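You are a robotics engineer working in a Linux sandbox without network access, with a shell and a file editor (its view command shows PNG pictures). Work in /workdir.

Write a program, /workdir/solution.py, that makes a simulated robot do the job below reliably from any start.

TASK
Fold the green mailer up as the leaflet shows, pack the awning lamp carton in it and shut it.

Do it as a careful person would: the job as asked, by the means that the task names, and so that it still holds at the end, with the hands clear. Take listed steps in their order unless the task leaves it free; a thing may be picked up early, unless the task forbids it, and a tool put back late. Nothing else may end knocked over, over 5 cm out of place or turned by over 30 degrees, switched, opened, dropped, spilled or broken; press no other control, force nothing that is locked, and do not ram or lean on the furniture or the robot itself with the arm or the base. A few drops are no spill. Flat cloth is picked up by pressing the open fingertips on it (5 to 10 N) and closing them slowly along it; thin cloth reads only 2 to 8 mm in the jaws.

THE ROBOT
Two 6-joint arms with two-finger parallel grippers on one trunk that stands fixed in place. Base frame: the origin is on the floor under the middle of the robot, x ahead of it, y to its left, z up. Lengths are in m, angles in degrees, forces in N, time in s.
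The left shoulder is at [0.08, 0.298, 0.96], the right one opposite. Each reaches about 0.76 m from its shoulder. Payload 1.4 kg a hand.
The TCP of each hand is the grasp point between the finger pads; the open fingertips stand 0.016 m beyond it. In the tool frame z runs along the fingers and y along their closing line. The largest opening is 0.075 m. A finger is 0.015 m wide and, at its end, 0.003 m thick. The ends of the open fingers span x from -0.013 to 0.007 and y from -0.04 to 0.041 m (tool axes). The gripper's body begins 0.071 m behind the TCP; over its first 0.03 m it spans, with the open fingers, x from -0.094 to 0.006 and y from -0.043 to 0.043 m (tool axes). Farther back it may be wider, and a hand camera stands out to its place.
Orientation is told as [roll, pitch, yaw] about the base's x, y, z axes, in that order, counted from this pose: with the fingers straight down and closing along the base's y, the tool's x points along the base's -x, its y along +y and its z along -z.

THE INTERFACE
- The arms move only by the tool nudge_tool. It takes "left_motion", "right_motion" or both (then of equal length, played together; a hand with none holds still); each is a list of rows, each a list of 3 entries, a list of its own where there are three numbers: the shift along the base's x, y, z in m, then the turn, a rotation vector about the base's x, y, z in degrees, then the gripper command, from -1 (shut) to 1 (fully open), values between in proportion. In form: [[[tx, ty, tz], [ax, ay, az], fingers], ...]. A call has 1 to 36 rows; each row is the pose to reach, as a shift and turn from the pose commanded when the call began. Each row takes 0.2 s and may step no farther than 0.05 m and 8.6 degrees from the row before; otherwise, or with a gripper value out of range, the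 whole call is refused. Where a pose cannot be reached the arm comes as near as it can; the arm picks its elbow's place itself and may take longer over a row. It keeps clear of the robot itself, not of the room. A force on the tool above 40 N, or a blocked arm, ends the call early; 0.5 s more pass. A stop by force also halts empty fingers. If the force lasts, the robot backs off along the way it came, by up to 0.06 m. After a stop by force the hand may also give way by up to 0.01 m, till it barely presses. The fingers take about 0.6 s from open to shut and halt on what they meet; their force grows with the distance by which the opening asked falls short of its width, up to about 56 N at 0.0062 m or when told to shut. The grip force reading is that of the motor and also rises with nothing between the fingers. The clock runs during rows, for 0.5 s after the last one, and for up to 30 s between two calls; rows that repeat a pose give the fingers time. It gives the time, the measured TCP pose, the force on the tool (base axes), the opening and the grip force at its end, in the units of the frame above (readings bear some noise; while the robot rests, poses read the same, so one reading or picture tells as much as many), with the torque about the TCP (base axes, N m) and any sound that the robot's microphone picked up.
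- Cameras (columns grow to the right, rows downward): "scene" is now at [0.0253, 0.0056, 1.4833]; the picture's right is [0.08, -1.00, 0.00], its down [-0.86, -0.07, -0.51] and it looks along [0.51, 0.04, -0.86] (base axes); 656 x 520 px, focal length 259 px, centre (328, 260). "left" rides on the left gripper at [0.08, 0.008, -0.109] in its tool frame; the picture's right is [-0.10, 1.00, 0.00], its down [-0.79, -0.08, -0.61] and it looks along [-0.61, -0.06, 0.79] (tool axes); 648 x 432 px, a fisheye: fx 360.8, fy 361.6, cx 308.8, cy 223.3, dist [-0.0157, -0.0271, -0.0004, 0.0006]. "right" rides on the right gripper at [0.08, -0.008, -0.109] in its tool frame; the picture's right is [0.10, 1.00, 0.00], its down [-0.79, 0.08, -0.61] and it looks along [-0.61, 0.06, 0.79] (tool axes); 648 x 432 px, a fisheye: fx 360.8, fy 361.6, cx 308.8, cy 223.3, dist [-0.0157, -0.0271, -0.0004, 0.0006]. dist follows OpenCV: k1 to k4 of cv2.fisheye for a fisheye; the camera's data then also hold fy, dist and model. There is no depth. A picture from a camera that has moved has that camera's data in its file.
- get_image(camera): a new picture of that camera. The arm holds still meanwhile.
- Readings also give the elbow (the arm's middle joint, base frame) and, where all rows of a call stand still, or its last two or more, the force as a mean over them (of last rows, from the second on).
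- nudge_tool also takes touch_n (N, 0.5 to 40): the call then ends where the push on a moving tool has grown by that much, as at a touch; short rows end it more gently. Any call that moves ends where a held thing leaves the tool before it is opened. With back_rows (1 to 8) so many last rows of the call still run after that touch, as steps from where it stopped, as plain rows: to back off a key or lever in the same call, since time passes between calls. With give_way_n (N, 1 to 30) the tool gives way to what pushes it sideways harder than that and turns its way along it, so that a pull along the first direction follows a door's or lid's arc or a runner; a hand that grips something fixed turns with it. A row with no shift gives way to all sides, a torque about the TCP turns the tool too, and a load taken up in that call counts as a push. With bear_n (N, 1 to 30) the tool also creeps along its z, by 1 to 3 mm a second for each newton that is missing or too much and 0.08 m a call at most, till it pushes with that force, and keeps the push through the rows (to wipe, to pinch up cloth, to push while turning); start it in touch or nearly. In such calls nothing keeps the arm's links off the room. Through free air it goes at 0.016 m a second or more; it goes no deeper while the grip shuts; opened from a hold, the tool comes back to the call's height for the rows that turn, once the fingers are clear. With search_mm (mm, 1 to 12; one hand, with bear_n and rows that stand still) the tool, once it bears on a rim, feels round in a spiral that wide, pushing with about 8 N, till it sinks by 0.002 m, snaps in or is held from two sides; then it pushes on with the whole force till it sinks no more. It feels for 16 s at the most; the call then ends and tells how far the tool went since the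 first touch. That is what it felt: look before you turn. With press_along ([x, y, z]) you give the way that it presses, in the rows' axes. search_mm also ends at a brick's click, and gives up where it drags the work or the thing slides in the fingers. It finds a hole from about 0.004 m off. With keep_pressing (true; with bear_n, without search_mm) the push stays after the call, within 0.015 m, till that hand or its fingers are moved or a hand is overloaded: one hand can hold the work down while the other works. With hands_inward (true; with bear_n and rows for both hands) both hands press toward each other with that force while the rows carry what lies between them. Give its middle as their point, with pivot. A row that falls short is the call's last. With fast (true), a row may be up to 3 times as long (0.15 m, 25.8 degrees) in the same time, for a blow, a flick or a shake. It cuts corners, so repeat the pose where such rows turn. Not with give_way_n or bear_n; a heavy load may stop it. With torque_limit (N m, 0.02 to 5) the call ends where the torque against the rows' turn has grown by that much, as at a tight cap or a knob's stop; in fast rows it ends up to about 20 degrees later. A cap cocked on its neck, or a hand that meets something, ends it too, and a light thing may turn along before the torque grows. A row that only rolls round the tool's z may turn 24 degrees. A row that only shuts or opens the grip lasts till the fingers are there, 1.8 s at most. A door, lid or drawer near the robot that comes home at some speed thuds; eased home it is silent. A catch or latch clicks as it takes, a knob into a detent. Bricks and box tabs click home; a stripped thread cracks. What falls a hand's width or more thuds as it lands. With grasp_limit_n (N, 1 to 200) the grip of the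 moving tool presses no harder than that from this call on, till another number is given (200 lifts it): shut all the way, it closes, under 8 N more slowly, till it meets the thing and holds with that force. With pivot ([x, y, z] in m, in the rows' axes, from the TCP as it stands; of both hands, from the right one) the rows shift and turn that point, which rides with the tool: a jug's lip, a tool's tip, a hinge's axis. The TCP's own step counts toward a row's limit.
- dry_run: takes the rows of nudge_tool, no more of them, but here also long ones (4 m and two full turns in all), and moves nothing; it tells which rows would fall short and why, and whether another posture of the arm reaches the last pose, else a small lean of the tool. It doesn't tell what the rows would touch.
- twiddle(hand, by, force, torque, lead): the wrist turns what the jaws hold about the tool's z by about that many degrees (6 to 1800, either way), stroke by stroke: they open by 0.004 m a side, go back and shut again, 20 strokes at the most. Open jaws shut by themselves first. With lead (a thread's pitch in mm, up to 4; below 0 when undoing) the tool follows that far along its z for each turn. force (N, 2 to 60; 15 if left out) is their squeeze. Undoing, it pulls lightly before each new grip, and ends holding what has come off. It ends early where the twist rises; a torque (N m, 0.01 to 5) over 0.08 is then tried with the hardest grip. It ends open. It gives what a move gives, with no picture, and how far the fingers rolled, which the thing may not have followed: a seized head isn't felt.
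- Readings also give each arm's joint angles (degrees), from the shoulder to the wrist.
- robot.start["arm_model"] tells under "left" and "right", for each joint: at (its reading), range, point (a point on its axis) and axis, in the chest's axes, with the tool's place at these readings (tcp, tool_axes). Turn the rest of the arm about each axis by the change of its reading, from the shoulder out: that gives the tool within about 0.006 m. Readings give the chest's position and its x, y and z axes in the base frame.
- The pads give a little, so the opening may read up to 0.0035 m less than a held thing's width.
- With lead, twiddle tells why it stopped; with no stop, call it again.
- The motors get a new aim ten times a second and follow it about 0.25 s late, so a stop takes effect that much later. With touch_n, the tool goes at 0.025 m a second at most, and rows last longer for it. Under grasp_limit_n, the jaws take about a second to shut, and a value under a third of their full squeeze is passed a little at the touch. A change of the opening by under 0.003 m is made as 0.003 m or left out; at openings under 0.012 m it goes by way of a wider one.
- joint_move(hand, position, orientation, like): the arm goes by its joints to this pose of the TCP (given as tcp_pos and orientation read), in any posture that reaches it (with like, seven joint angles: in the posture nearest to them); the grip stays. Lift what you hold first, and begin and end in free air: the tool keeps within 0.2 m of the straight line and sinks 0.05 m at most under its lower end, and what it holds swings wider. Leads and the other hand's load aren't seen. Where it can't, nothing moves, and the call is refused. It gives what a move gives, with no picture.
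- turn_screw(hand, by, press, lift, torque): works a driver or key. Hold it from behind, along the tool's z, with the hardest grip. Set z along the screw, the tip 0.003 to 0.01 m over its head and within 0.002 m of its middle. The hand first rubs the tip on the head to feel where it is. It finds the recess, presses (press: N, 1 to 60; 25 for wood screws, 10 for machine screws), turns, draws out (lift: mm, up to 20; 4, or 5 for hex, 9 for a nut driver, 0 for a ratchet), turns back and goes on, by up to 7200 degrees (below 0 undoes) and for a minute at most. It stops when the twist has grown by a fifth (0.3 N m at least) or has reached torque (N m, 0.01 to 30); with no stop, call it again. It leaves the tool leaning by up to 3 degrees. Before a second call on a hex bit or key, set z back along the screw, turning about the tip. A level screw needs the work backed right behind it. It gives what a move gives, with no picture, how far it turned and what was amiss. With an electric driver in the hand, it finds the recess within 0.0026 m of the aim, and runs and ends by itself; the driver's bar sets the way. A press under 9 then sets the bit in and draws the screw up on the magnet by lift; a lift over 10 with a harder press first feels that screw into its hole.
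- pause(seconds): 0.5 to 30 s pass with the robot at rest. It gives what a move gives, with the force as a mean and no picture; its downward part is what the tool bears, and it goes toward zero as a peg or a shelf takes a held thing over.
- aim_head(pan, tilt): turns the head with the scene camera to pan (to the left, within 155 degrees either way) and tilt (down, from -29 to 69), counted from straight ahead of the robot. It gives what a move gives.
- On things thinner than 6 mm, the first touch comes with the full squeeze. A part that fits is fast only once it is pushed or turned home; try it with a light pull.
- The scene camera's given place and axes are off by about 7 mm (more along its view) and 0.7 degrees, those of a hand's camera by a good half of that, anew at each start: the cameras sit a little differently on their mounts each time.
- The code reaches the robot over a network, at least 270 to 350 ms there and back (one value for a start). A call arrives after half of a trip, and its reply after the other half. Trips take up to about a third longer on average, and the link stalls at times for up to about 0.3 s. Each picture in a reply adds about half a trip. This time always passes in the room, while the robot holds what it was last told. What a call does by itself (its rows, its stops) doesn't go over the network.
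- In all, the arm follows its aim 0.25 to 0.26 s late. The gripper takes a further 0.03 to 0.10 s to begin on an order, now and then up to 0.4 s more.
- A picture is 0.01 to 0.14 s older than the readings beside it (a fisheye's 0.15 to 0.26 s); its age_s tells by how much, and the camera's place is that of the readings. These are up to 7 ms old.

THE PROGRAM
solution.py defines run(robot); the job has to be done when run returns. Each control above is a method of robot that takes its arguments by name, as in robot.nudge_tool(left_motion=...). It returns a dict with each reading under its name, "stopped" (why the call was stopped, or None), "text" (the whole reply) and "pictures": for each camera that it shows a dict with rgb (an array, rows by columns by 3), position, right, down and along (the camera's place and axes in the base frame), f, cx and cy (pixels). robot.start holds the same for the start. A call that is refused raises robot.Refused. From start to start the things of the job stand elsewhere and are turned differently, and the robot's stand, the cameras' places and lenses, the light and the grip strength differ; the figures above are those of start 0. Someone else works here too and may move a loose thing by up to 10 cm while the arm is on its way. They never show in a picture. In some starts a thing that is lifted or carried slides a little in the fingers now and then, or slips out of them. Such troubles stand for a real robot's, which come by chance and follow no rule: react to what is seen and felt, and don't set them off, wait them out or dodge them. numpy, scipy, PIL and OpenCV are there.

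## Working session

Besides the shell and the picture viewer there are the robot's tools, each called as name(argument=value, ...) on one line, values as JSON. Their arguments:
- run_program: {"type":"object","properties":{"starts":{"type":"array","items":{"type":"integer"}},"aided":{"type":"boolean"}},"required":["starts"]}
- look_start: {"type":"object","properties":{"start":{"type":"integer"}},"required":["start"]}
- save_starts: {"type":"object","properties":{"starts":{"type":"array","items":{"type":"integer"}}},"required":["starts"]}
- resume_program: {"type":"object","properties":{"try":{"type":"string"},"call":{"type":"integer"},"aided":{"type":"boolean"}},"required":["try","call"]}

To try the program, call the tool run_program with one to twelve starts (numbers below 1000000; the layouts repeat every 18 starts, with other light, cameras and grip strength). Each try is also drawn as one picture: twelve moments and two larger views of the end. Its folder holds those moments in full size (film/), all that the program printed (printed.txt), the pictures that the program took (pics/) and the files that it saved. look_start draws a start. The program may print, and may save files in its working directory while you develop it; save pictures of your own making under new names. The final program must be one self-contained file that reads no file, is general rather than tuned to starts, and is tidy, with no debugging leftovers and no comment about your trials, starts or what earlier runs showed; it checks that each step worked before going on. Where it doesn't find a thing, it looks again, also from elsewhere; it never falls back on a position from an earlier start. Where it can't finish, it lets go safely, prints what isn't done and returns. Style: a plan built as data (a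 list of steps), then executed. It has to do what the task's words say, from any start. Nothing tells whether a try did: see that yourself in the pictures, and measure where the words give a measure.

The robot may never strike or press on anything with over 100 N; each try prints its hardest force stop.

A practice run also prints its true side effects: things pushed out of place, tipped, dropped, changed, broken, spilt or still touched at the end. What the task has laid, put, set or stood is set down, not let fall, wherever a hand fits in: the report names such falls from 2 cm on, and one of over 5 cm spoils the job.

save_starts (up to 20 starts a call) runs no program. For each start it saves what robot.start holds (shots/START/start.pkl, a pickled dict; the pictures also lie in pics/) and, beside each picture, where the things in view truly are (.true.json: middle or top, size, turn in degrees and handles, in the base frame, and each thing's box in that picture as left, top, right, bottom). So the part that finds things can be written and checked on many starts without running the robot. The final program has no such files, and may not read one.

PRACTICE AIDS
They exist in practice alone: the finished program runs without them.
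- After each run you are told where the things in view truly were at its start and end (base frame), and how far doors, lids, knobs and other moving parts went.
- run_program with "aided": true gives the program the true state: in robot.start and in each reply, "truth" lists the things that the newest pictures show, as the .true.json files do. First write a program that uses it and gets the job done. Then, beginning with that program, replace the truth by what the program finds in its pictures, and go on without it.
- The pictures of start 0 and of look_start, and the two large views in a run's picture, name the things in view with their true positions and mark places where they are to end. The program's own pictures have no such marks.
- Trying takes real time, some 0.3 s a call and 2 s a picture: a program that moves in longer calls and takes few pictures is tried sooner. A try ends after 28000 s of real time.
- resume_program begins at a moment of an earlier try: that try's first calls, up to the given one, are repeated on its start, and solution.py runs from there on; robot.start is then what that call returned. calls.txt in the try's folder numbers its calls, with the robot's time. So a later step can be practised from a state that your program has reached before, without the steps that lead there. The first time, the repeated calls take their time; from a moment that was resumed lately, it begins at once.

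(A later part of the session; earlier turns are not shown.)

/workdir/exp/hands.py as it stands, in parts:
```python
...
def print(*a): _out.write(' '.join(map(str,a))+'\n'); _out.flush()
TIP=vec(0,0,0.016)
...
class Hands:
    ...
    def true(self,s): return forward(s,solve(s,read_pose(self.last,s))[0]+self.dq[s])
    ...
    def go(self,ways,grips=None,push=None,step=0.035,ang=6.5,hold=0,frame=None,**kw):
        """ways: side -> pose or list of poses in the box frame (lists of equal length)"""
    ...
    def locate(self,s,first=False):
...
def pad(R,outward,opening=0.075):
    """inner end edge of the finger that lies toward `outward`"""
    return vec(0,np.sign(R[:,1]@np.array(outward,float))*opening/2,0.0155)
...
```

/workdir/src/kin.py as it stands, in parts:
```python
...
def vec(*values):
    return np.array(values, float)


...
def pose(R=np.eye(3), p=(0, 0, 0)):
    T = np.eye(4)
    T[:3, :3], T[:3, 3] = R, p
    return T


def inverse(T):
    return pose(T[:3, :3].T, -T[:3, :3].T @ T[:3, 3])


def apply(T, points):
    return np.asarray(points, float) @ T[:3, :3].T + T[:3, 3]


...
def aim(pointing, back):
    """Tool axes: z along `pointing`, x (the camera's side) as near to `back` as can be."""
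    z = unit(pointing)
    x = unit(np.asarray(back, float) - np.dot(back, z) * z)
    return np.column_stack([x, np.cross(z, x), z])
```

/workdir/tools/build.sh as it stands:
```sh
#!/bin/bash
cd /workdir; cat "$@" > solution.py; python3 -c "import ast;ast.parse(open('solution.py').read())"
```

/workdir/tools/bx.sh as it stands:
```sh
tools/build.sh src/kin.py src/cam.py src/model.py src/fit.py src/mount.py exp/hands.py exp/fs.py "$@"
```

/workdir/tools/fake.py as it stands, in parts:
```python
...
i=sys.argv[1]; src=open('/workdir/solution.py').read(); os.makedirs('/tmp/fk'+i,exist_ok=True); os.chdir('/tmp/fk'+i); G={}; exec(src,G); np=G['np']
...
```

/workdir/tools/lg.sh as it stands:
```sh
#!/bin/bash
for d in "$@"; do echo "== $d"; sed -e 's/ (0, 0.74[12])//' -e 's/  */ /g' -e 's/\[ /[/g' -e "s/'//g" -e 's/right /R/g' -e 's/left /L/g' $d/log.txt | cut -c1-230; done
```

run_program(starts=[0,3,7,25,43], aided=true)

```text
start 0: the program ran to its end; ended at 38 s after 22 calls; force stops 2, the hardest at 49 N; side effects: none; picture: runs/013_start0/film.png
truly, at the start (base frame, m): green mailer middle [0.394, 0.272, 0.741], turned -82.0 degrees; awning lamp carton middle [0.582, -0.269, 0.756], turned -59.0 degrees; green mailer inside top [0.398, 0.273, 0.743], turned -82.0 degrees; green mailer front wall middle [0.297, 0.259, 0.741], turned to 0.0 degrees (shut 90.0, open 0.0); green mailer left front ear middle [0.279, 0.393, 0.741], turned to -0.0 degrees (shut 90.0, open 0.0); green mailer right front ear middle [0.316, 0.125, 0.741], turned to -0.0 degrees (shut 90.0, open 0.0); green mailer left outer wall middle [0.374, 0.411, 0.741], turned to 0.0 degrees (shut 90.0, open 0.0); green mailer left wall top middle [0.37, 0.445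, 0.741], turned to 0.0 degrees (shut 90.0, open 0.0); green mailer right outer wall middle [0.413, 0.134, 0.741], turned to 0.0 degrees (shut 90.0, open 0.0); green mailer back wall middle [0.491, 0.286, 0.741], turned to -0.0 degrees (shut 90.0, open 0.0); green mailer left inner wall middle [0.365, 0.479, 0.741], turned to 0.0 degrees (shut 90.0, open 0.0); green mailer right wall top middle [0.418, 0.099, 0.741], turned to 0.0 degrees (shut 90.0, open 0.0); green mailer left back ear middle [0.471, 0.419, 0.741], turned to 0.0 degrees (shut 90.0, open 0.0); green mailer right inner wall middle [0.422, 0.065, 0.741], turned to 0.0 degrees (shut 90.0, open 0.0); drill bit middle [0.515, -0.16, 0.743], turned -7.0 degrees; green mailer right back ear middle [0.508, 0.152, 0.741], turned to 0.0 degrees (shut 90.0, open 0.0)
truly, at the end (base frame, m): green mailer middle [0.394, 0.276, 0.742], turned -81.0 degrees; awning lamp carton middle [0.582, -0.269, 0.756], turned -59.0 degrees; green mailer inside top [0.398, 0.276, 0.743], turned -81.0 degrees; green mailer front wall middle [0.298, 0.26, 0.744], turned to 4.8 degrees (shut 90.0, open 0.0); green mailer left front ear middle [0.277, 0.394, 0.744], turned to -0.0 degrees (shut 90.0, open 0.0); green mailer left outer wall middle [0.372, 0.414, 0.742], turned to 0.0 degrees (shut 90.0, open 0.0); green mailer left wall top middle [0.366, 0.448, 0.742], turned to 0.0 degrees (shut 90.0, open 0.0); green mailer back wall middle [0.491, 0.291, 0.742], turned to -0.0 degrees (shut 90.0, open 0.0); green mailer right front ear middle [0.32, 0.127, 0.744], turned to -0.0 degrees (shut 90.0, open 0.0); green mailer left inner wall middle [0.361, 0.482, 0.742], turned to 0.0 degrees (shut 90.0, open 0.0); green mailer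 left back ear middle [0.468, 0.424, 0.742], turned to 0.0 degrees (shut 90.0, open 0.0); green mailer right outer wall middle [0.416, 0.138, 0.742], turned to 0.0 degrees (shut 90.0, open 0.0); green mailer right wall top middle [0.422, 0.103, 0.742], turned to -0.0 degrees (shut 90.0, open 0.0); green mailer right back ear middle [0.511, 0.158, 0.742], turned to 0.0 degrees (shut 90.0, open 0.0); green mailer right inner wall middle [0.427, 0.069, 0.742], turned to -0.0 degrees (shut 90.0, open 0.0); green mailer lid middle [0.586, 0.307, 0.741], turned to 0.0 degrees (shut 90.0, open 0.0)
truly, parts that move: green mailer front wall turns from 90 (shut) to 0 (open) degrees: 0 at the start, 0 to 4.8 on the way, 4.8 at the end; green mailer left front ear turns from 90 (shut) to 0 (open) degrees: -0 at the start, -0 to -0 on the way, -0 at the end; green mailer right front ear turns from 90 (shut) to 0 (open) degrees: -0 at the start, -0 to -0 on the way, -0 at the end; green mailer left outer wall turns from 90 (shut) to 0 (open) degrees: 0 at the start, 0 to 0 on the way, 0 at the end; green mailer left wall top turns from 90 (shut) to 0 (open) degrees: 0 at the start, 0 to 0 on the way, 0 at the end; green mailer right outer wall turns from 90 (shut) to 0 (open) degrees: 0 at the start, 0 to 0 on the way, 0 at the end; green mailer back wall turns from 90 (shut) to 0 (open) degrees: -0 at the start, -0 to -0 on the way, -0 at the end; green mailer left inner wall turns from 90 (shut) to 0 (open) degrees: 0 at the start, 0 to 0 on the way, 0 at the end

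start 3: the program ran to its end; ended at 39 s after 22 calls; force stops 1, the hardest at 40 N; side effects: none; picture: runs/013_start3/film.png
truly, at the start (base frame, m): green mailer middle [0.388, 0.231, 0.741], turned -101.0 degrees; awning lamp carton middle [0.63, -0.025, 0.756], turned -13.0 degrees; green mailer inside top [0.392, 0.23, 0.743], turned -101.0 degrees; green mailer left front ear middle [0.318, 0.381, 0.741], turned to -0.0 degrees (shut 90.0, open 0.0); green mailer left outer wall middle [0.414, 0.369, 0.741], turned to 0.0 degrees (shut 90.0, open 0.0); green mailer left wall top middle [0.42, 0.403, 0.741], turned to 0.0 degrees (shut 90.0, open 0.0); green mailer left inner wall middle [0.426, 0.437, 0.741], turned to 0.0 degrees (shut 90.0, open 0.0); green mailer front wall middle [0.292, 0.249, 0.741], turned to 0.0 degrees (shut 90.0, open 0.0); green mailer left back ear middle [0.508, 0.346, 0.741], turned to 0.0 degrees (shut 90.0, open 0.0); green mailer back wall middle [0.484, 0.213, 0.741], turned to -0.0 degrees (shut 90.0, open 0.0); green mailer left lid wing middle [0.603, 0.314, 0.741], turned to 0.0 degrees (shut 90.0, open 0.0); drill bit middle [0.515, -0.16, 0.743], turned -7.0 degrees; green mailer right front ear middle [0.268, 0.116, 0.741], turned to -0.0 degrees (shut 90.0, open 0.0); green mailer lid middle [0.579, 0.195, 0.741], turned to -0.0 degrees (shut 90.0, open 0.0); green mailer right outer wall middle [0.362, 0.093, 0.741], turned to 0.0 degrees (shut 90.0, open 0.0); green mailer right back ear middle [0.458, 0.081, 0.741], turned to 0.0 degrees (shut 90.0, open 0.0)
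truly, at the end (base frame, m): green mailer middle [0.432, 0.221, 0.742], turned -100.0 degrees; awning lamp carton middle [0.63, -0.025, 0.756], turned -13.0 degrees; green mailer inside top [0.436, 0.22, 0.743], turned -100.0 degrees; green mailer front wall middle [0.336, 0.237, 0.749], turned to 14.1 degrees (shut 90.0, open 0.0); green mailer left front ear middle [0.36, 0.37, 0.749], turned to -0.0 degrees (shut 90.0, open 0.0); green mailer left outer wall middle [0.455, 0.359, 0.742], turned to 0.0 degrees (shut 90.0, open 0.0); green mailer right front ear middle [0.315, 0.104, 0.749], turned to -0.0 degrees (shut 90.0, open 0.0); green mailer left wall top middle [0.461, 0.393, 0.742], turned to -0.0 degrees (shut 90.0, open 0.0); green mailer back wall middle [0.529, 0.205, 0.742], turned to 0.0 degrees (shut 90.0, open 0.0); green mailer right outer wall middle [0.409, 0.083, 0.742], turned to 0.0 degrees (shut 90.0, open 0.0); green mailer left inner wall middle [0.466, 0.427, 0.742], turned to -0.0 degrees (shut 90.0, open 0.0); green mailer left back ear middle [0.55, 0.338, 0.742], turned to 0.0 degrees (shut 90.0, open 0.0); green mailer right wall top middle [0.403, 0.048, 0.742], turned to -0.0 degrees (shut 90.0, open 0.0); green mailer right back ear middle [0.505, 0.072, 0.742], turned to 0.0 degrees (shut 90.0, open 0.0); green mailer right inner wall middle [0.397, 0.015, 0.742], turned to -0.0 degrees (shut 90.0, open 0.0); green mailer lid middle [0.624, 0.189, 0.742], turned to -0.0 degrees (shut 90.0, open 0.0)
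truly, parts that move: green mailer left front ear turns from 90 (shut) to 0 (open) degrees: -0 at the start, -0 to -0 on the way, -0 at the end; green mailer left outer wall turns from 90 (shut) to 0 (open) degrees: 0 at the start, 0 to 0.1 on the way, 0 at the end; green mailer left wall top turns from 90 (shut) to 0 (open) degrees: 0 at the start, 0 to 0 on the way, -0 at the end; green mailer left inner wall turns from 90 (shut) to 0 (open) degrees: 0 at the start, 0 to 0 on the way, -0 at the end; green mailer front wall turns from 90 (shut) to 0 (open) degrees: 0 at the start, 0 to 23.1 on the way, 14.1 at the end; green mailer left back ear turns from 90 (shut) to 0 (open) degrees: 0 at the start, 0 to 0 on the way, 0 at the end; green mailer back wall turns from 90 (shut) to 0 (open) degrees: -0 at the start, -0 to 0.1 on the way, 0 at the end; green mailer left lid wing turns from 90 (shut) to 0 (open) degrees: 0 at the start, 0 to 0 on the way, 0 at the end

start 7: the program ran to its end; ended at 43 s after 22 calls; force stops 0; side effects: none; picture: runs/013_start7/film.png
truly, at the start (base frame, m): green mailer middle [0.347, 0.2, 0.741], turned -88.0 degrees; awning lamp carton middle [0.774, -0.127, 0.756], turned -43.0 degrees; green mailer inside top [0.351, 0.2, 0.743], turned -88.0 degrees; green mailer front wall middle [0.249, 0.196, 0.741], turned to 0.0 degrees (shut 90.0, open 0.0); green mailer right inner wall middle [0.356, -0.009, 0.741], turned to 0.0 degrees (shut 90.0, open 0.0); green mailer right front ear middle [0.256, 0.061, 0.741], turned to -0.0 degrees (shut 90.0, open 0.0); green mailer right wall top middle [0.355, 0.025, 0.741], turned to 0.0 degrees (shut 90.0, open 0.0); green mailer left outer wall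 middle [0.341, 0.34, 0.741], turned to 0.0 degrees (shut 90.0, open 0.0); green mailer left front ear middle [0.245, 0.33, 0.741], turned to -0.0 degrees (shut 90.0, open 0.0); green mailer back wall middle [0.445, 0.204, 0.741], turned to -0.0 degrees (shut 90.0, open 0.0); green mailer right outer wall middle [0.353, 0.06, 0.741], turned to 0.0 degrees (shut 90.0, open 0.0); green mailer left wall top middle [0.34, 0.375, 0.741], turned to 0.0 degrees (shut 90.0, open 0.0); green mailer left back ear middle [0.438, 0.339, 0.741], turned to 0.0 degrees (shut 90.0, open 0.0); green mailer left inner wall middle [0.338, 0.409, 0.741], turned to 0.0 degrees (shut 90.0, open 0.0); green mailer right back ear middle [0.449, 0.069, 0.741], turned to 0.0 degrees (shut 90.0, open 0.0); green mailer lid middle [0.541, 0.208, 0.741], turned to -0.0 degrees (shut 90.0, open 0.0)
truly, at the end (base frame, m): green mailer middle [0.362, 0.201, 0.742], turned -89.0 degrees; awning lamp carton middle [0.774, -0.127, 0.756], turned -43.0 degrees; green mailer inside top [0.366, 0.202, 0.743], turned -89.0 degrees; green mailer front wall middle [0.264, 0.2, 0.742], turned to 0.2 degrees (shut 90.0, open 0.0); green mailer left front ear middle [0.263, 0.335, 0.742], turned to 0.0 degrees (shut 90.0, open 0.0); green mailer left outer wall middle [0.36, 0.341, 0.742], turned to 0.0 degrees (shut 90.0, open 0.0); green mailer back wall middle [0.46, 0.203, 0.741], turned to -0.0 degrees (shut 90.0, open 0.0); green mailer left wall top middle [0.359, 0.376, 0.742], turned to 0.0 degrees (shut 90.0, open 0.0); green mailer right front ear middle [0.267, 0.065, 0.742], turned to 0.0 degrees (shut 90.0, open 0.0); green mailer right outer wall middle [0.364, 0.061, 0.742], turned to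 0.0 degrees (shut 90.0, open 0.0); green mailer left back ear middle [0.457, 0.338, 0.742], turned to 0.0 degrees (shut 90.0, open 0.0); green mailer right inner wall middle [0.365, -0.008, 0.742], turned to 0.0 degrees (shut 90.0, open 0.0); green mailer left inner wall middle [0.359, 0.411, 0.742], turned to 0.0 degrees (shut 90.0, open 0.0); green mailer right wall top middle [0.364, 0.027, 0.742], turned to 0.0 degrees (shut 90.0, open 0.0); green mailer right back ear middle [0.461, 0.068, 0.742], turned to 0.0 degrees (shut 90.0, open 0.0); green mailer lid middle [0.556, 0.204, 0.742], turned to 0.0 degrees (shut 90.0, open 0.0)
truly, parts that move: green mailer front wall turns from 90 (shut) to 0 (open) degrees: 0 at the start, 0 to 0.4 on the way, 0.2 at the end; green mailer right inner wall turns from 90 (shut) to 0 (open) degrees: 0 at the start, 0 to 0 on the way, 0 at the end; green mailer right front ear turns from 90 (shut) to 0 (open) degrees: -0 at the start, -0 to -0 on the way, 0 at the end; green mailer right wall top turns from 90 (shut) to 0 (open) degrees: 0 at the start, 0 to 0 on the way, 0 at the end; green mailer left outer wall turns from 90 (shut) to 0 (open) degrees: 0 at the start, 0 to 0 on the way, 0 at the end; green mailer left front ear turns from 90 (shut) to 0 (open) degrees: -0 at the start, -0 to -0 on the way, 0 at the end; green mailer back wall turns from 90 (shut) to 0 (open) degrees: -0 at the start, -0 to -0 on the way, -0 at the end; green mailer right outer wall turns from 90 (shut) to 0 (open) degrees: 0 at the start, 0 to 0 on the way, 0 at the end

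start 25: the program ran to its end; ended at 39 s after 22 calls; force stops 0; side effects: none; picture: runs/013_start25/film.png
truly, at the start (base frame, m): green mailer middle [0.347, 0.2, 0.741], turned -88.0 degrees; awning lamp carton middle [0.774, -0.127, 0.756], turned -43.0 degrees; green mailer inside top [0.351, 0.2, 0.743], turned -88.0 degrees; green mailer front wall middle [0.249, 0.196, 0.741], turned to 0.0 degrees (shut 90.0, open 0.0); green mailer left outer wall middle [0.341, 0.34, 0.741], turned to 0.0 degrees (shut 90.0, open 0.0); green mailer left front ear middle [0.245, 0.33, 0.741], turned to -0.0 degrees (shut 90.0, open 0.0); green mailer back wall middle [0.445, 0.204, 0.741], turned to -0.0 degrees (shut 90.0, open 0.0); green mailer left wall top middle [0.34, 0.375, 0.741], turned to 0.0 degrees (shut 90.0, open 0.0); green mailer left back ear middle [0.438, 0.339, 0.741], turned to 0.0 degrees (shut 90.0, open 0.0); green mailer left inner wall middle [0.338, 0.409, 0.741], turned to 0.0 degrees (shut 90.0, open 0.0); green mailer right outer wall middle [0.353, 0.06, 0.741], turned to 0.0 degrees (shut 90.0, open 0.0); green mailer right front ear middle [0.256, 0.061, 0.741], turned to -0.0 degrees (shut 90.0, open 0.0); green mailer right back ear middle [0.449, 0.069, 0.741], turned to 0.0 degrees (shut 90.0, open 0.0); green mailer right wall top middle [0.355, 0.025, 0.741], turned to 0.0 degrees (shut 90.0, open 0.0); green mailer lid middle [0.541, 0.208, 0.741], turned to -0.0 degrees (shut 90.0, open 0.0); green mailer left lid wing middle [0.538, 0.329, 0.741], turned to 0.0 degrees (shut 90.0, open 0.0)
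truly, at the end (base frame, m): green mailer middle [0.347, 0.192, 0.742], turned -87.0 degrees; awning lamp carton middle [0.774, -0.127, 0.756], turned -43.0 degrees; green mailer inside top [0.351, 0.192, 0.743], turned -87.0 degrees; green mailer left wall top middle [0.336, 0.366, 0.742], turned to -0.1 degrees (shut 90.0, open 0.0); green mailer left inner wall middle [0.334, 0.401, 0.742], turned to 0.1 degrees (shut 90.0, open 0.0); green mailer left outer wall middle [0.339, 0.332, 0.742], turned to 0.0 degrees (shut 90.0, open 0.0); green mailer left back ear middle [0.435, 0.332, 0.742], turned to 0.0 degrees (shut 90.0, open 0.0); green mailer left front ear middle [0.242, 0.321, 0.742], turned to 0.0 degrees (shut 90.0, open 0.0); green mailer left lid wing middle [0.535, 0.324, 0.742], turned to 0.0 degrees (shut 90.0, open 0.0); green mailer back wall middle [0.445, 0.198, 0.742], turned to -0.0 degrees (shut 90.0, open 0.0); green mailer front wall middle [0.249, 0.186, 0.742], turned to 0.0 degrees (shut 90.0, open 0.0); green mailer lid middle [0.541, 0.203, 0.742], turned to 0.0 degrees (shut 90.0, open 0.0); green mailer right outer wall middle [0.355, 0.052, 0.742], turned to 0.0 degrees (shut 90.0, open 0.0); green mailer right back ear middle [0.451, 0.063, 0.742], turned to 0.0 degrees (shut 90.0, open 0.0); green mailer right front ear middle [0.258, 0.052, 0.742], turned to 0.0 degrees (shut 90.0, open 0.0); green mailer tuck flap middle [0.634, 0.209, 0.742], turned to -0.0 degrees (shut 90.0, open 0.0)
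truly, parts that move: green mailer front wall turns from 90 (shut) to 0 (open) degrees: 0 at the start, 0 to 0 on the way, 0 at the end; green mailer left outer wall turns from 90 (shut) to 0 (open) degrees: 0 at the start, 0 to 0 on the way, 0 at the end; green mailer left front ear turns from 90 (shut) to 0 (open) degrees: -0 at the start, -0 to -0 on the way, 0 at the end; green mailer back wall turns from 90 (shut) to 0 (open) degrees: -0 at the start, -0 to -0 on the way, -0 at the end; green mailer left wall top turns from 90 (shut) to 0 (open) degrees: 0 at the start, -0.1 to 0.1 on the way, -0.1 at the end; green mailer left back ear turns from 90 (shut) to 0 (open) degrees: 0 at the start, 0 to 0 on the way, 0 at the end; green mailer left inner wall turns from 90 (shut) to 0 (open) degrees: 0 at the start, 0 to 0.4 on the way, 0.1 at the end; green mailer right outer wall turns from 90 (shut) to 0 (open) degrees: 0 at the start, 0 to 0 on the way, 0 at the end

start 43: the program ran to its end; ended at 38 s after 21 calls; force stops 0; side effects: none; picture: runs/013_start43/film.png
truly, at the start (base frame, m): green mailer middle [0.347, 0.2, 0.741], turned -88.0 degrees; awning lamp carton middle [0.774, -0.127, 0.756], turned -43.0 degrees; green mailer inside top [0.351, 0.2, 0.743], turned -88.0 degrees; green mailer left front ear middle [0.245, 0.33, 0.741], turned to -0.0 degrees (shut 90.0, open 0.0); green mailer left outer wall middle [0.341, 0.34, 0.741], turned to 0.0 degrees (shut 90.0, open 0.0); green mailer front wall middle [0.249, 0.196, 0.741], turned to 0.0 degrees (shut 90.0, open 0.0); green mailer left wall top middle [0.34, 0.375, 0.741], turned to 0.0 degrees (shut 90.0, open 0.0); green mailer left inner wall middle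 [0.338, 0.409, 0.741], turned to 0.0 degrees (shut 90.0, open 0.0); green mailer left back ear middle [0.438, 0.339, 0.741], turned to 0.0 degrees (shut 90.0, open 0.0); green mailer back wall middle [0.445, 0.204, 0.741], turned to -0.0 degrees (shut 90.0, open 0.0); green mailer right front ear middle [0.256, 0.061, 0.741], turned to -0.0 degrees (shut 90.0, open 0.0); green mailer right outer wall middle [0.353, 0.06, 0.741], turned to 0.0 degrees (shut 90.0, open 0.0); green mailer left lid wing middle [0.538, 0.329, 0.741], turned to 0.0 degrees (shut 90.0, open 0.0); green mailer right wall top middle [0.355, 0.025, 0.741], turned to 0.0 degrees (shut 90.0, open 0.0); green mailer right back ear middle [0.449, 0.069, 0.741], turned to 0.0 degrees (shut 90.0, open 0.0); green mailer lid middle [0.541, 0.208, 0.741], turned to -0.0 degrees (shut 90.0, open 0.0)
truly, at the end (base frame, m): green mailer middle [0.346, 0.204, 0.742], turned -87.0 degrees; awning lamp carton middle [0.774, -0.127, 0.756], turned -43.0 degrees; green mailer inside top [0.35, 0.204, 0.743], turned -87.0 degrees; green mailer left back ear middle [0.436, 0.344, 0.742], turned to 0.0 degrees (shut 90.0, open 0.0); green mailer left outer wall middle [0.339, 0.344, 0.742], turned to 0.0 degrees (shut 90.0, open 0.0); green mailer left lid wing middle [0.536, 0.335, 0.742], turned to 0.0 degrees (shut 90.0, open 0.0); green mailer left wall top middle [0.337, 0.379, 0.742], turned to -0.0 degrees (shut 90.0, open 0.0); green mailer back wall middle [0.444, 0.209, 0.741], turned to -0.0 degrees (shut 90.0, open 0.0); green mailer left inner wall middle [0.336, 0.413, 0.742], turned to -0.0 degrees (shut 90.0, open 0.0); green mailer lid middle [0.541, 0.214, 0.742], turned to 0.0 degrees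 (shut 90.0, open 0.0); green mailer left front ear middle [0.243, 0.334, 0.742], turned to 0.0 degrees (shut 90.0, open 0.0); green mailer front wall middle [0.249, 0.199, 0.741], turned to -0.0 degrees (shut 90.0, open 0.0); green mailer tuck flap middle [0.633, 0.219, 0.742], turned to 0.0 degrees (shut 90.0, open 0.0); green mailer right back ear middle [0.45, 0.074, 0.742], turned to 0.0 degrees (shut 90.0, open 0.0); green mailer right lid wing middle [0.548, 0.094, 0.742], turned to 0.0 degrees (shut 90.0, open 0.0); green mailer right outer wall middle [0.354, 0.064, 0.742], turned to 0.0 degrees (shut 90.0, open 0.0)
truly, parts that move: green mailer left front ear turns from 90 (shut) to 0 (open) degrees: -0 at the start, -0 to -0 on the way, 0 at the end; green mailer left outer wall turns from 90 (shut) to 0 (open) degrees: 0 at the start, 0 to 0 on the way, 0 at the end; green mailer front wall turns from 90 (shut) to 0 (open) degrees: 0 at the start, 0 to 0 on the way, -0 at the end; green mailer left wall top turns from 90 (shut) to 0 (open) degrees: 0 at the start, 0 to 0 on the way, -0 at the end; green mailer left inner wall turns from 90 (shut) to 0 (open) degrees: 0 at the start, 0 to 0 on the way, -0 at the end; green mailer left back ear turns from 90 (shut) to 0 (open) degrees: 0 at the start, 0 to 0 on the way, 0 at the end; green mailer back wall turns from 90 (shut) to 0 (open) degrees: -0 at the start, -0 to -0 on the way, -0 at the end; green mailer right front ear turns from 90 (shut) to 0 (open) degrees: -0 at the start, -0 to -0 on the way, -0 at the end
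```

```bash
cd /workdir; for d in 0 3 7 25 43; do tools/lg.sh runs/013_start$d | cut -c1-150 | grep -v "^locate" | head -12; done
```

```text
== runs/013_start0
variant 0
[4] low t=6.0 box [0.394 0.272] -82 l[-34.3 -66. 15.9] F[-1 0 1] {}
[6] pressed t=9.8 box [0.394 0.272] -82 l[-31.1 -65.3 5.6] F[0 -2 27] {}
[7] shut 0.0627 6.2 t=11.6 box [0.393 0.272] -82 l[-31.2 -60.5 6.6] F[-1 -7 25] {}
[8] tilt 20 w=0.0507 t=14.0 box [0.392 0.272] -82 l[-28.9 -56.7 7.9] F[0 -2 15] {front: 4}
[9] tilt 44 w=0.0 t=16.6 box [0.388 0.271] -82 l[-26. -42.2 -2.1] F[1 -1 10] {front: 4}
[10] open t=18.2 box [0.388 0.271] -82 l[-27.5 -80.9 43.3] F[3 -4 14] {front: 4}
[11] up t=21.0 box [0.388 0.271] -82 l[-31.4 -65.7 68.6] F[0 4 0] {front: 4}
TEXT [stopped in row 5 (Lhand): the force on the tool passed its limit at 43 N (the readings are from after the stop); the commanded pose is now the m
[14] astride t=25.5 box [0.388 0.271] -82 l[-40.4 -104.7 23.3] F[0 -2 4] {front: 4}
TEXT [stopped in row 3 (Lhand): the force on the tool passed its limit at 49 N (the readings are from after the stop); the commanded pose is now the m
== runs/013_start3
variant 3
[4] low t=6.8 box [0.388 0.231] -101 l[-33. -66.6 18.5] F[-1 0 2] {}
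[6] pressed t=10.6 box [0.388 0.231] -101 l[-28.4 -63.9 1.8] F[0 1 18] {}
[7] shut 0.064 17.9 t=12.4 box [0.386 0.231] -101 l[-29. -61.3 2. ] F[0 -6 21] {}
[8] tilt 20 w=0.0595 t=14.8 box [0.387 0.231] -101 l[-31.2 -68.1 0.8] F[0 -4 9] {front: 23}
[9] tilt 44 w=0.0343 t=17.6 box [0.39 0.23] -100 l[-29.8 -61.8 -7.2] F[0 -3 5] {front: 12}
[10] open t=19.1 box [0.399 0.228] -100 l[-29.4 -84.1 16.5] F[0 -4 4] {front: 12}
[11] up t=21.7 box [0.399 0.228] -100 l[-30.2 -67.5 69.3] F[-1 2 0] {front: 12}
[14] astride t=25.9 box [0.399 0.228] -100 l[-30. -89.8 19.6] F[5 -13 20] {front: 12}
TEXT [stopped in row 1 (Lhand): the force on the tool passed its limit at 40 N (the readings are from after the stop); the commanded pose is now the m
[15] pinch 0.0683 t=27.1 box [0.399 0.228] -100 l[-29.8 -92.1 18.4] F[3 -3 6] {front: 12}
== runs/013_start7
variant 7
[4] low t=6.4 box [0.347 0.2 ] -88 l[-32.9 -63.1 20.2] F[-1 1 1] {}
TEXT ["Lhand out of reach, approached as far as the arm can: row 1 (row 1: the arm would meet the robots body; short by 0.007 m and 1.0 degrees)"]
[6] pressed t=10.0 box [0.347 0.2 ] -88 l[-30.2 -61.6 2.5] F[0 0 8] {}
[7] shut 0.0559 5.0 t=11.9 box [0.349 0.199] -88 l[-31.4 -62.7 3. ] F[0 -3 8] {}
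[8] tilt 20 w=0.0342 t=13.8 box [0.355 0.199] -88 l[-18.5 -32.6 -1.2] F[0 -4 1] {}
[9] tilt 44 w=0.0 t=15.7 box [0.356 0.199] -88 l[-18.5 -19.6 -15. ] F[-1 -5 4] {}
[10] open t=17.2 box [0.362 0.201] -89 l[-22. -51.9 19.8] F[0 -6 4] {}
[11] up t=19.9 box [0.362 0.201] -89 l[-26.6 -42.4 80.7] F[0 3 0] {}
[14] astride t=24.2 box [0.362 0.201] -89 l[-25.1 -52.8 33.1] F[-1 -3 2] {}
[15] pinch 0.0003 t=30.5 box [0.362 0.201] -89 l[-21.8 -48.6 33.9] F[-1 -2 1] {}
== runs/013_start25
variant 25
[4] low t=4.9 box [0.347 0.2 ] -88 l[-164.8 -2.8 20.7] F[1 0 1] {}
[6] pressed t=8.9 box [0.347 0.2 ] -88 l[-170.6 0.9 2.7] F[3 1 14] {}
[7] shut 0.0669 6.6 t=10.8 box [0.347 0.202] -88 l[-170.3 1.2 1.9] F[-2 2 14] {}
[8] tilt 30 w=0.0448 t=13.8 box [0.347 0.202] -88 l[-165. -1. -3.4] F[-1 -1 9] {}
[9] tilt 55 w=0.0115 t=15.7 box [0.347 0.201] -87 l[-164.9 -2.2 -12.6] F[-3 -3 5] {}
[10] open t=17.2 box [0.348 0.195] -87 l[-189. -1.3 25.7] F[-6 -1 9] {}
[11] up t=20.3 box [0.347 0.193] -87 l[-174.9 0.8 70.3] F[1 -4 0] {}
[14] astride t=24.6 box [0.347 0.192] -87 l[-191.7 -1.6 24.5] F[-5 3 2] {}
[15] pinch 0.0541 t=26.5 box [0.347 0.192] -87 l[-190.2 0.6 22.7] F[-1 1 -1] {}
[16] twist 90 0.0269 t=28.4 box [0.347 0.192] -87 l[-173.2 -2. 23.8] F[-1 5 -3] {}
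== runs/013_start43
variant 43
[4] low t=4.4 box [0.347 0.2 ] -88 l[-97. 91.3 20.9] F[1 0 2] {}
[6] pressed t=8.1 box [0.347 0.2 ] -88 l[-99.3 93.5 2.2] F[2 2 15] {}
[7] shut 0.0694 3.8 t=9.8 box [0.347 0.201] -88 l[-99. 93.4 1.5] F[-1 1 15] {}
[8] tilt 30 w=0.0462 t=12.1 box [0.347 0.203] -87 l[-86.6 93.8 -3.5] F[0 -4 10] {}
[9] tilt 55 w=0.016 t=13.8 box [0.347 0.205] -87 l[-88.3 90.8 -11.3] F[-3 -5 8] {}
[10] open t=15.3 box [0.347 0.205] -87 l[-110.3 91.5 25.8] F[-5 -7 8] {}
[11] up t=18.3 box [0.346 0.204] -87 l[-103.4 88.4 62.2] F[0 0 -3] {}
[14] astride t=22.3 box [0.346 0.204] -87 l[-116.6 94.8 27. ] F[-1 2 0] {}
[15] pinch 0.0 t=28.7 box [0.346 0.204] -87 l[-115.8 93.3 24.9] F[-1 -1 0] {}
[16] twist 90 0.0 t=30.5 box [0.346 0.204] -87 l[-99.6 89.9 19.4] F[1 6 -2] {}
```

```bash
cd /workdir; cat > exp/e9.py <<'E'
up=vec(0,0,1)
def leaning(out,back,t):
    """t>0: the wrist leans to the outside (fingers point inward)"""
    a=np.radians(t); return aim(-np.sin(a)*out-np.cos(a)*up,back)
def trick(H,s,name,hinge,out,L,back,squeeze,press,t0,w1,tilts=(15,40),first=False,gap=0.004):
    hinge=vec(*hinge); out=vec(*out); print('---',name,squeeze,press,t0,w1)
    def T(r,z,t,w):
        R=leaning(out,back,t); H.at[s]=pad(R,-out,w); return pose(R,hinge+out*r+up*z-R@H.at[s])
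    def say(tag):
        P=inverse(H.box)@H.true(s); w=H.last[s+'_opening']; i=apply(P,pad(P[:3,:3],-out,w)); o=apply(P,pad(P[:3,:3],out,w))
        print(f"{tag}: in {(i-hinge)@out*1e3:.1f},{i[2]*1e3:.1f} out {((o-hinge)@out-L)*1e3:.1f},{o[2]*1e3:.1f} w {w*1e3:.1f} g {H.last[s+'_gripper_force']} Fz {H.last[s+'_wrist_force'][2]} ang {H.ang.get(name)} box {(H.box[:2,3]*1e3).round()}")
    r0=L+gap-0.075; B=H.box
    H.go({s:T(r0,0.06,t0,0.075)},{s:1},step=0.045,ang=8)
    if first: H.locate(s,True)
    H.go({s:T(r0,0.02,t0,0.075)},step=0.02); H.locate(s); B=H.box
    H.go({s:[T(r0,0.008,t0,0.075),T(r0,0.003,t0,0.075)]},step=0.005); A=T(r0,0.003,t0,0.075); H.at[s]=TIP
    H.go({s:A},push={s:(0,0,-press)},hold=2); say('pressed')
    H.go({s:A},{s:w1/0.0375-1},hold=2,grasp_limit_n=200,frame=B); say('narrowed')
    w=H.last[s+'_opening']; r0+=(0.075-w)/2; at=t0
    for t in tilts:
        H.go({s:[T(r0,0.003+0.0025*np.sin(np.radians(max(0,-a))),a,w) for a in np.linspace(at,-t,int(np.ceil((t+at)/4))+1)[1:]]},{s:-1},grasp_limit_n=squeeze,frame=B); say(f'tilt {t}'); at=-t
    H.go({s:[T(r0,0.008,at,w),T(r0,0.04,at,w),T(r0,0.07,at/2,w)]},{s:1},push={s:(0,0,0)},frame=B,grasp_limit_n=200); say('up')
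SPOT={'left back ear':((-0.105,0.093,0),(-1,0,0),0.0624,(0,-1,0)),'left front ear':((-0.105,-0.093,0),(-1,0,0),0.0624,(0,-1,0)),
      'right front ear':((0.105,-0.093,0),(1,0,0),0.0624,(0,-1,0)),'left inner':((-0.1782,0,0),(-1,0,0),0.061,(0,-1,0)),
      'right inner':((0.1782,0,0),(1,0,0),0.061,(0,-1,0)),'front':((-0.03,-0.0665,0),(0,-1,0),0.0629,(-1,0,0))}
def main(H):
    v=0 if H.box[1,3]>0.25 else 3
    sets={0:[(6,14,2,0.064),(8,16,2,0.066),(5,14,1,0.064),(6,14,3,0.062),(8,16,2,0.064),(8,16,2,0.064)],
          3:[(10,16,2,0.066),(4,12,2,0.064),(8,14,1,0.066),(6,14,2,0.064),(12,16,2,0.068),(6,16,2,0.064)]}[v]
    for k,(name,p) in enumerate(zip(['left back ear','left inner','left front ear','right inner','right front ear','front'],sets)):
        trick(H,'left',name,*SPOT[name],*p,first=k==0)
E
tools/bx.sh exp/e9.py; for i in 0 3; do python3 tools/fake.py $i | grep -E "NO ROOM|Error|real|line" | cut -c1-150; done
```

```text
real 0.9211061000823975
real 0.8855795860290527
```

run_program(starts=[0,3], aided=true)

```text
start 0: the program ran to its end; ended at 97 s after 55 calls; force stops 0; side effects: none; picture: runs/014_start0/film.png
truly, at the start (base frame, m): green mailer middle [0.394, 0.272, 0.741], turned -82.0 degrees; awning lamp carton middle [0.582, -0.269, 0.756], turned -59.0 degrees; green mailer inside top [0.398, 0.273, 0.743], turned -82.0 degrees; green mailer front wall middle [0.297, 0.259, 0.741], turned to 0.0 degrees (shut 90.0, open 0.0); green mailer left front ear middle [0.279, 0.393, 0.741], turned to -0.0 degrees (shut 90.0, open 0.0); green mailer right front ear middle [0.316, 0.125, 0.741], turned to -0.0 degrees (shut 90.0, open 0.0); green mailer left outer wall middle [0.374, 0.411, 0.741], turned to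 0.0 degrees (shut 90.0, open 0.0); green mailer left wall top middle [0.37, 0.445, 0.741], turned to 0.0 degrees (shut 90.0, open 0.0); green mailer right outer wall middle [0.413, 0.134, 0.741], turned to 0.0 degrees (shut 90.0, open 0.0); green mailer back wall middle [0.491, 0.286, 0.741], turned to -0.0 degrees (shut 90.0, open 0.0); green mailer left inner wall middle [0.365, 0.479, 0.741], turned to 0.0 degrees (shut 90.0, open 0.0); green mailer right wall top middle [0.418, 0.099, 0.741], turned to 0.0 degrees (shut 90.0, open 0.0); green mailer left back ear middle [0.471, 0.419, 0.741], turned to 0.0 degrees (shut 90.0, open 0.0); green mailer right inner wall middle [0.422, 0.065, 0.741], turned to 0.0 degrees (shut 90.0, open 0.0); drill bit middle [0.515, -0.16, 0.743], turned -7.0 degrees; green mailer right back ear middle [0.508, 0.152, 0.741], turned to 0.0 degrees (shut 90.0, open 0.0)
truly, at the end (base frame, m): green mailer middle [0.398, 0.271, 0.742], turned -82.0 degrees; awning lamp carton middle [0.582, -0.269, 0.756], turned -59.0 degrees; green mailer inside top [0.402, 0.271, 0.743], turned -82.0 degrees; green mailer front wall middle [0.301, 0.257, 0.745], turned to 7.2 degrees (shut 90.0, open 0.0); green mailer left front ear middle [0.283, 0.39, 0.749], turned to 7.2 degrees (shut 90.0, open 0.0); green mailer left outer wall middle [0.378, 0.409, 0.742], turned to 0.1 degrees (shut 90.0, open 0.0); green mailer right front ear middle [0.322, 0.124, 0.75], turned to 9.5 degrees (shut 90.0, open 0.0); green mailer left wall top middle [0.373, 0.444, 0.742], turned to 0.2 degrees (shut 90.0, open 0.0); green mailer back wall middle [0.495, 0.285, 0.742], turned to -0.0 degrees (shut 90.0, open 0.0); green mailer left inner wall middle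 [0.368, 0.478, 0.742], turned to 0.3 degrees (shut 90.0, open 0.0); green mailer right outer wall middle [0.417, 0.132, 0.742], turned to 0.2 degrees (shut 90.0, open 0.0); green mailer left back ear middle [0.474, 0.416, 0.75], turned to 17.2 degrees (shut 90.0, open 0.0); green mailer right wall top middle [0.422, 0.098, 0.742], turned to -0.0 degrees (shut 90.0, open 0.0); green mailer right back ear middle [0.512, 0.151, 0.742], turned to 0.1 degrees (shut 90.0, open 0.0); green mailer right inner wall middle [0.427, 0.065, 0.751], turned to 17.5 degrees (shut 90.0, open 0.0); green mailer lid middle [0.59, 0.298, 0.742], turned to 0.0 degrees (shut 90.0, open 0.0)
truly, parts that move: green mailer front wall turns from 90 (shut) to 0 (open) degrees: 0 at the start, 0 to 18.9 on the way, 7.2 at the end; green mailer left front ear turns from 90 (shut) to 0 (open) degrees: -0 at the start, -0 to 18.3 on the way, 7.2 at the end; green mailer right front ear turns from 90 (shut) to 0 (open) degrees: -0 at the start, -0 to 18.9 on the way, 9.5 at the end; green mailer left outer wall turns from 90 (shut) to 0 (open) degrees: 0 at the start, 0 to 0.1 on the way, 0.1 at the end; green mailer left wall top turns from 90 (shut) to 0 (open) degrees: 0 at the start, 0 to 9.1 on the way, 0.2 at the end; green mailer right outer wall turns from 90 (shut) to 0 (open) degrees: 0 at the start, -0.1 to 0.2 on the way, 0.2 at the end; green mailer back wall turns from 90 (shut) to 0 (open) degrees: -0 at the start, -0 to -0 on the way, -0 at the end; green mailer left inner wall turns from 90 (shut) to 0 (open) degrees: 0 at the start, -0.1 to 9.1 on the way, 0.3 at the end

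start 3: the program ran to its end; ended at 94 s after 55 calls; force stops 0; side effects: none; picture: runs/014_start3/film.png
truly, at the start (base frame, m): green mailer middle [0.388, 0.231, 0.741], turned -101.0 degrees; awning lamp carton middle [0.63, -0.025, 0.756], turned -13.0 degrees; green mailer inside top [0.392, 0.23, 0.743], turned -101.0 degrees; green mailer left front ear middle [0.318, 0.381, 0.741], turned to -0.0 degrees (shut 90.0, open 0.0); green mailer left outer wall middle [0.414, 0.369, 0.741], turned to 0.0 degrees (shut 90.0, open 0.0); green mailer left wall top middle [0.42, 0.403, 0.741], turned to 0.0 degrees (shut 90.0, open 0.0); green mailer left inner wall middle [0.426, 0.437, 0.741], turned to 0.0 degrees (shut 90.0, open 0.0); green mailer front wall middle [0.292, 0.249, 0.741], turned to 0.0 degrees (shut 90.0, open 0.0); green mailer left back ear middle [0.508, 0.346, 0.741], turned to 0.0 degrees (shut 90.0, open 0.0); green mailer back wall middle [0.484, 0.213, 0.741], turned to -0.0 degrees (shut 90.0, open 0.0); green mailer left lid wing middle [0.603, 0.314, 0.741], turned to 0.0 degrees (shut 90.0, open 0.0); drill bit middle [0.515, -0.16, 0.743], turned -7.0 degrees; green mailer right front ear middle [0.268, 0.116, 0.741], turned to -0.0 degrees (shut 90.0, open 0.0); green mailer lid middle [0.579, 0.195, 0.741], turned to -0.0 degrees (shut 90.0, open 0.0); green mailer right outer wall middle [0.362, 0.093, 0.741], turned to 0.0 degrees (shut 90.0, open 0.0); green mailer right back ear middle [0.458, 0.081, 0.741], turned to 0.0 degrees (shut 90.0, open 0.0)
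truly, at the end (base frame, m): green mailer middle [0.385, 0.225, 0.742], turned -101.0 degrees; awning lamp carton middle [0.63, -0.025, 0.756], turned -13.0 degrees; green mailer inside top [0.389, 0.224, 0.743], turned -101.0 degrees; green mailer front wall middle [0.289, 0.244, 0.742], turned to 0.0 degrees (shut 90.0, open 0.0); green mailer left front ear middle [0.317, 0.376, 0.746], turned to 7.7 degrees (shut 90.0, open 0.0); green mailer left outer wall middle [0.412, 0.362, 0.742], turned to 0.1 degrees (shut 90.0, open 0.0); green mailer right front ear middle [0.264, 0.111, 0.742], turned to 0.0 degrees (shut 90.0, open 0.0); green mailer left wall top middle [0.419, 0.396, 0.742], turned to -0.7 degrees (shut 90.0, open 0.0); green mailer right outer wall middle [0.358, 0.087, 0.742], turned to 0.0 degrees (shut 90.0, open 0.0); green mailer back wall middle [0.481, 0.206, 0.742], turned to -0.0 degrees (shut 90.0, open 0.0); green mailer left inner wall middle [0.426, 0.429, 0.747], turned to 10.3 degrees (shut 90.0, open 0.0); green mailer left back ear middle [0.506, 0.337, 0.75], turned to 15.9 degrees (shut 90.0, open 0.0); green mailer right wall top middle [0.351, 0.053, 0.742], turned to 0.1 degrees (shut 90.0, open 0.0); green mailer right back ear middle [0.454, 0.074, 0.742], turned to 0.0 degrees (shut 90.0, open 0.0); green mailer right inner wall middle [0.344, 0.02, 0.742], turned to 0.8 degrees (shut 90.0, open 0.0); green mailer lid middle [0.576, 0.187, 0.742], turned to 0.0 degrees (shut 90.0, open 0.0)
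truly, parts that move: green mailer left front ear turns from 90 (shut) to 0 (open) degrees: -0 at the start, -0 to 18.2 on the way, 7.7 at the end; green mailer left outer wall turns from 90 (shut) to 0 (open) degrees: 0 at the start, 0 to 0.2 on the way, 0.1 at the end; green mailer left wall top turns from 90 (shut) to 0 (open) degrees: 0 at the start, -2 to 5.7 on the way, -0.7 at the end; green mailer left inner wall turns from 90 (shut) to 0 (open) degrees: 0 at the start, 0 to 12.6 on the way, 10.3 at the end; green mailer front wall turns from 90 (shut) to 0 (open) degrees: 0 at the start, 0 to 0 on the way, 0 at the end; green mailer left back ear turns from 90 (shut) to 0 (open) degrees: 0 at the start, 0 to 42 on the way, 15.9 at the end; green mailer back wall turns from 90 (shut) to 0 (open) degrees: -0 at the start, -0 to -0 on the way, -0 at the end; green mailer left lid wing turns from 90 (shut) to 0 (open) degrees: 0 at the start, 0 to 0.1 on the way, 0.1 at the end
```

```bash
cd /workdir; for d in 0 3; do grep -v "^locate" runs/014_start$d/log.txt | sed 's/ box.*//' | cut -c1-150; done
```

```text
--- left back ear 6 14 2 0.064
pressed: in -5.9,4.2 out 6.4,2.0 w 74.8 g 0.0 Fz 17.0 ang 0.0
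narrowed: in -4.1,4.1 out -0.5,1.7 w 66.0 g 11.3 Fz 17.2 ang 0.2
tilt 15: in 0.9,4.8 out -2.2,20.9 w 61.4 g 8.4 Fz 14.0 ang 18.3
tilt 40: in 3.1,6.7 out -15.3,44.7 w 58.1 g 9.7 Fz 13.7 ang 44.0
up: in -0.4,58.9 out 7.1,86.0 w 75.0 g 0.1 Fz -3.1 ang 17.2
--- left inner 8 16 2 0.066
pressed: in -9.0,2.2 out 5.0,0.0 w 75.0 g 0.1 Fz 19.6 ang -0.0
narrowed: in -7.5,2.1 out -1.0,0.0 w 67.5 g 9.5 Fz 19.8 ang -0.1
tilt 15: in -6.1,2.9 out -2.3,20.0 w 67.0 g 6.2 Fz 16.3 ang 9.1
tilt 40: in 0.9,5.2 out -42.0,19.6 w 23.1 g 0.1 Fz 11.3 ang 0.4
up: in -5.1,65.7 out 3.6,92.3 w 74.6 g 0.0 Fz -1.3 ang 0.4
--- left front ear 5 14 1 0.064
pressed: in -8.3,2.1 out 3.8,0.2 w 74.5 g 0.1 Fz 17.9 ang 0.0
narrowed: in -3.2,2.0 out -0.3,0.2 w 65.3 g 10.0 Fz 17.3 ang 0.1
tilt 15: in 0.2,2.9 out -1.8,19.4 w 62.6 g 7.5 Fz 11.6 ang 18.3
tilt 40: in 6.1,5.0 out -25.5,30.4 w 39.9 g 0.1 Fz 9.2 ang 6.0
up: in 1.3,66.7 out 8.5,93.4 w 74.6 g 0.1 Fz -2.4 ang 6.9
--- right inner 6 14 3 0.062
pressed: in -8.7,2.1 out 4.9,-0.9 w 74.6 g 0.1 Fz 17.4 ang 0.0
narrowed: in -4.0,2.0 out -1.5,-0.5 w 63.6 g 11.2 Fz 17.8 ang 0.7
tilt 15: in -1.6,2.1 out -6.2,17.4 w 58.5 g 5.3 Fz 13.6 ang 16.2
tilt 40: in 1.2,7.0 out -20.9,41.5 w 52.0 g 10.0 Fz 9.8 ang 44.0
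up: in 0.2,70.7 out 8.6,98.8 w 74.8 g 0.1 Fz -0.5 ang 17.5
--- right front ear 8 16 2 0.064
pressed: in -9.1,3.9 out 3.3,1.6 w 74.8 g 0.0 Fz 21.4 ang 0.0
narrowed: in -4.0,3.8 out -0.6,1.9 w 65.8 g 11.0 Fz 21.4 ang 0.4
tilt 15: in -3.4,3.8 out -2.8,21.1 w 65.3 g 8.3 Fz 17.3 ang 18.9
tilt 40: in 1.5,6.3 out -26.4,34.9 w 44.9 g 0.1 Fz 15.5 ang 9.5
up: in -1.0,66.2 out 6.0,93.3 w 74.5 g 0.0 Fz -2.5 ang 9.5
--- front 8 16 2 0.064
pressed: in -5.5,4.0 out 5.6,0.7 w 74.1 g 0.1 Fz 22.7 ang 0.0
narrowed: in -3.2,4.1 out -0.2,0.8 w 66.0 g 10.3 Fz 22.6 ang 0.0
tilt 15: in -5.8,4.8 out -5.5,21.3 w 65.3 g 6.9 Fz 18.4 ang 18.9
tilt 40: in -8.0,7.4 out -37.2,33.1 w 42.3 g 0.0 Fz 15.1 ang 7.2
up: in -3.9,67.3 out 3.1,94.6 w 75.0 g 0.0 Fz -1.1 ang 7.2
real 361.26637029647827
--- left back ear 10 16 2 0.066
pressed: in -8.2,0.2 out 4.4,-2.5 w 75.0 g 0.0 Fz 17.8 ang 0.0
narrowed: in -4.4,-0.0 out 0.1,-2.7 w 67.0 g 5.4 Fz 18.5 ang 0.0
tilt 15: in -6.2,1.8 out -5.8,18.2 w 64.8 g 10.0 Fz 16.6 ang 18.2
tilt 40: in -2.9,1.7 out -20.3,38.8 w 58.3 g 13.6 Fz 15.3 ang 42.0
up: in -3.7,60.9 out 4.1,87.1 w 75.0 g 0.1 Fz -3.0 ang 15.9
--- left inner 4 12 2 0.064
pressed: in -9.1,1.2 out 4.8,-1.4 w 75.0 g 0.1 Fz 13.7 ang 0.0
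narrowed: in -3.7,0.9 out 1.3,-1.1 w 66.0 g 10.3 Fz 14.5 ang 0.0
tilt 15: in -1.1,2.6 out -3.1,18.5 w 61.2 g 7.1 Fz 12.1 ang 12.6
tilt 40: in -1.1,1.3 out -19.3,37.1 w 55.8 g 0.0 Fz 11.1 ang 10.6
up: in 1.5,64.6 out 10.2,91.4 w 74.7 g 0.2 Fz -2.3 ang 10.3
--- left front ear 8 14 1 0.066
pressed: in -9.8,1.6 out 2.3,-0.8 w 74.5 g 0.2 Fz 15.9 ang 0.0
narrowed: in -5.2,1.7 out 0.2,-0.8 w 67.8 g 10.3 Fz 16.0 ang 0.2
tilt 15: in -7.9,2.8 out -5.2,19.0 w 67.0 g 7.5 Fz 13.2 ang 18.2
tilt 40: in -6.3,2.4 out -33.0,29.2 w 44.7 g 0.1 Fz 9.9 ang 7.7
up: in -3.9,68.6 out 3.6,95.8 w 75.0 g 0.1 Fz -1.9 ang 7.7
--- right inner 6 14 2 0.064
pressed: in -8.9,0.6 out 5.1,-1.9 w 75.0 g 0.1 Fz 16.4 ang 0.0
narrowed: in -1.7,0.6 out 3.2,-1.5 w 66.0 g 10.6 Fz 16.3 ang 0.1
tilt 15: in -1.6,1.6 out -19.3,12.8 w 44.7 g 0.0 Fz 12.4 ang 0.8
tilt 40: in -3.6,1.2 out -58.4,5.7 w 7.7 g 0.0 Fz 6.2 ang 0.8
up: in 1.4,67.0 out 9.7,94.1 w 74.5 g 0.0 Fz -1.3 ang 0.8
--- right front ear 12 16 2 0.068
TEXT ["left hand out of reach, approached as far as the arm can: row 2 (row 2: the arm would meet the robot's body; short by 0.009 m and 1.0 degrees)"
pressed: in -8.7,2.9 out 3.3,0.2 w 74.5 g 0.2 Fz 9.2 ang 0.0
narrowed: in -4.9,2.9 out 1.1,0.3 w 68.5 g 5.8 Fz 10.3 ang 0.0
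tilt 15: in -0.1,3.9 out -14.6,15.6 w 49.3 g 0.0 Fz 2.1 ang 0.8
tilt 40: in 6.7,11.1 out -55.7,11.1 w 0.0 g 31.2 Fz 1.4 ang 0.0
up: in 6.2,81.5 out 12.7,110.4 w 74.7 g 0.1 Fz -2.2 ang 0.0
--- front 6 16 2 0.064
pressed: in 6.9,2.9 out 18.7,6.5 w 74.7 g 0.0 Fz 6.3 ang 0.0
narrowed: in 9.9,2.7 out 10.4,5.4 w 63.5 g 0.0 Fz 6.6 ang 0.0
tilt 15: in 12.0,2.4 out -10.2,15.6 w 42.8 g 0.0 Fz 1.4 ang -0.0
tilt 40: in -0.7,2.7 out -63.6,2.7 w 0.0 g 0.0 Fz 1.3 ang 0.0
up: in -5.4,81.1 out 0.9,110.2 w 75.0 g 0.0 Fz -0.4 ang 0.0
real 339.6189634799957
```

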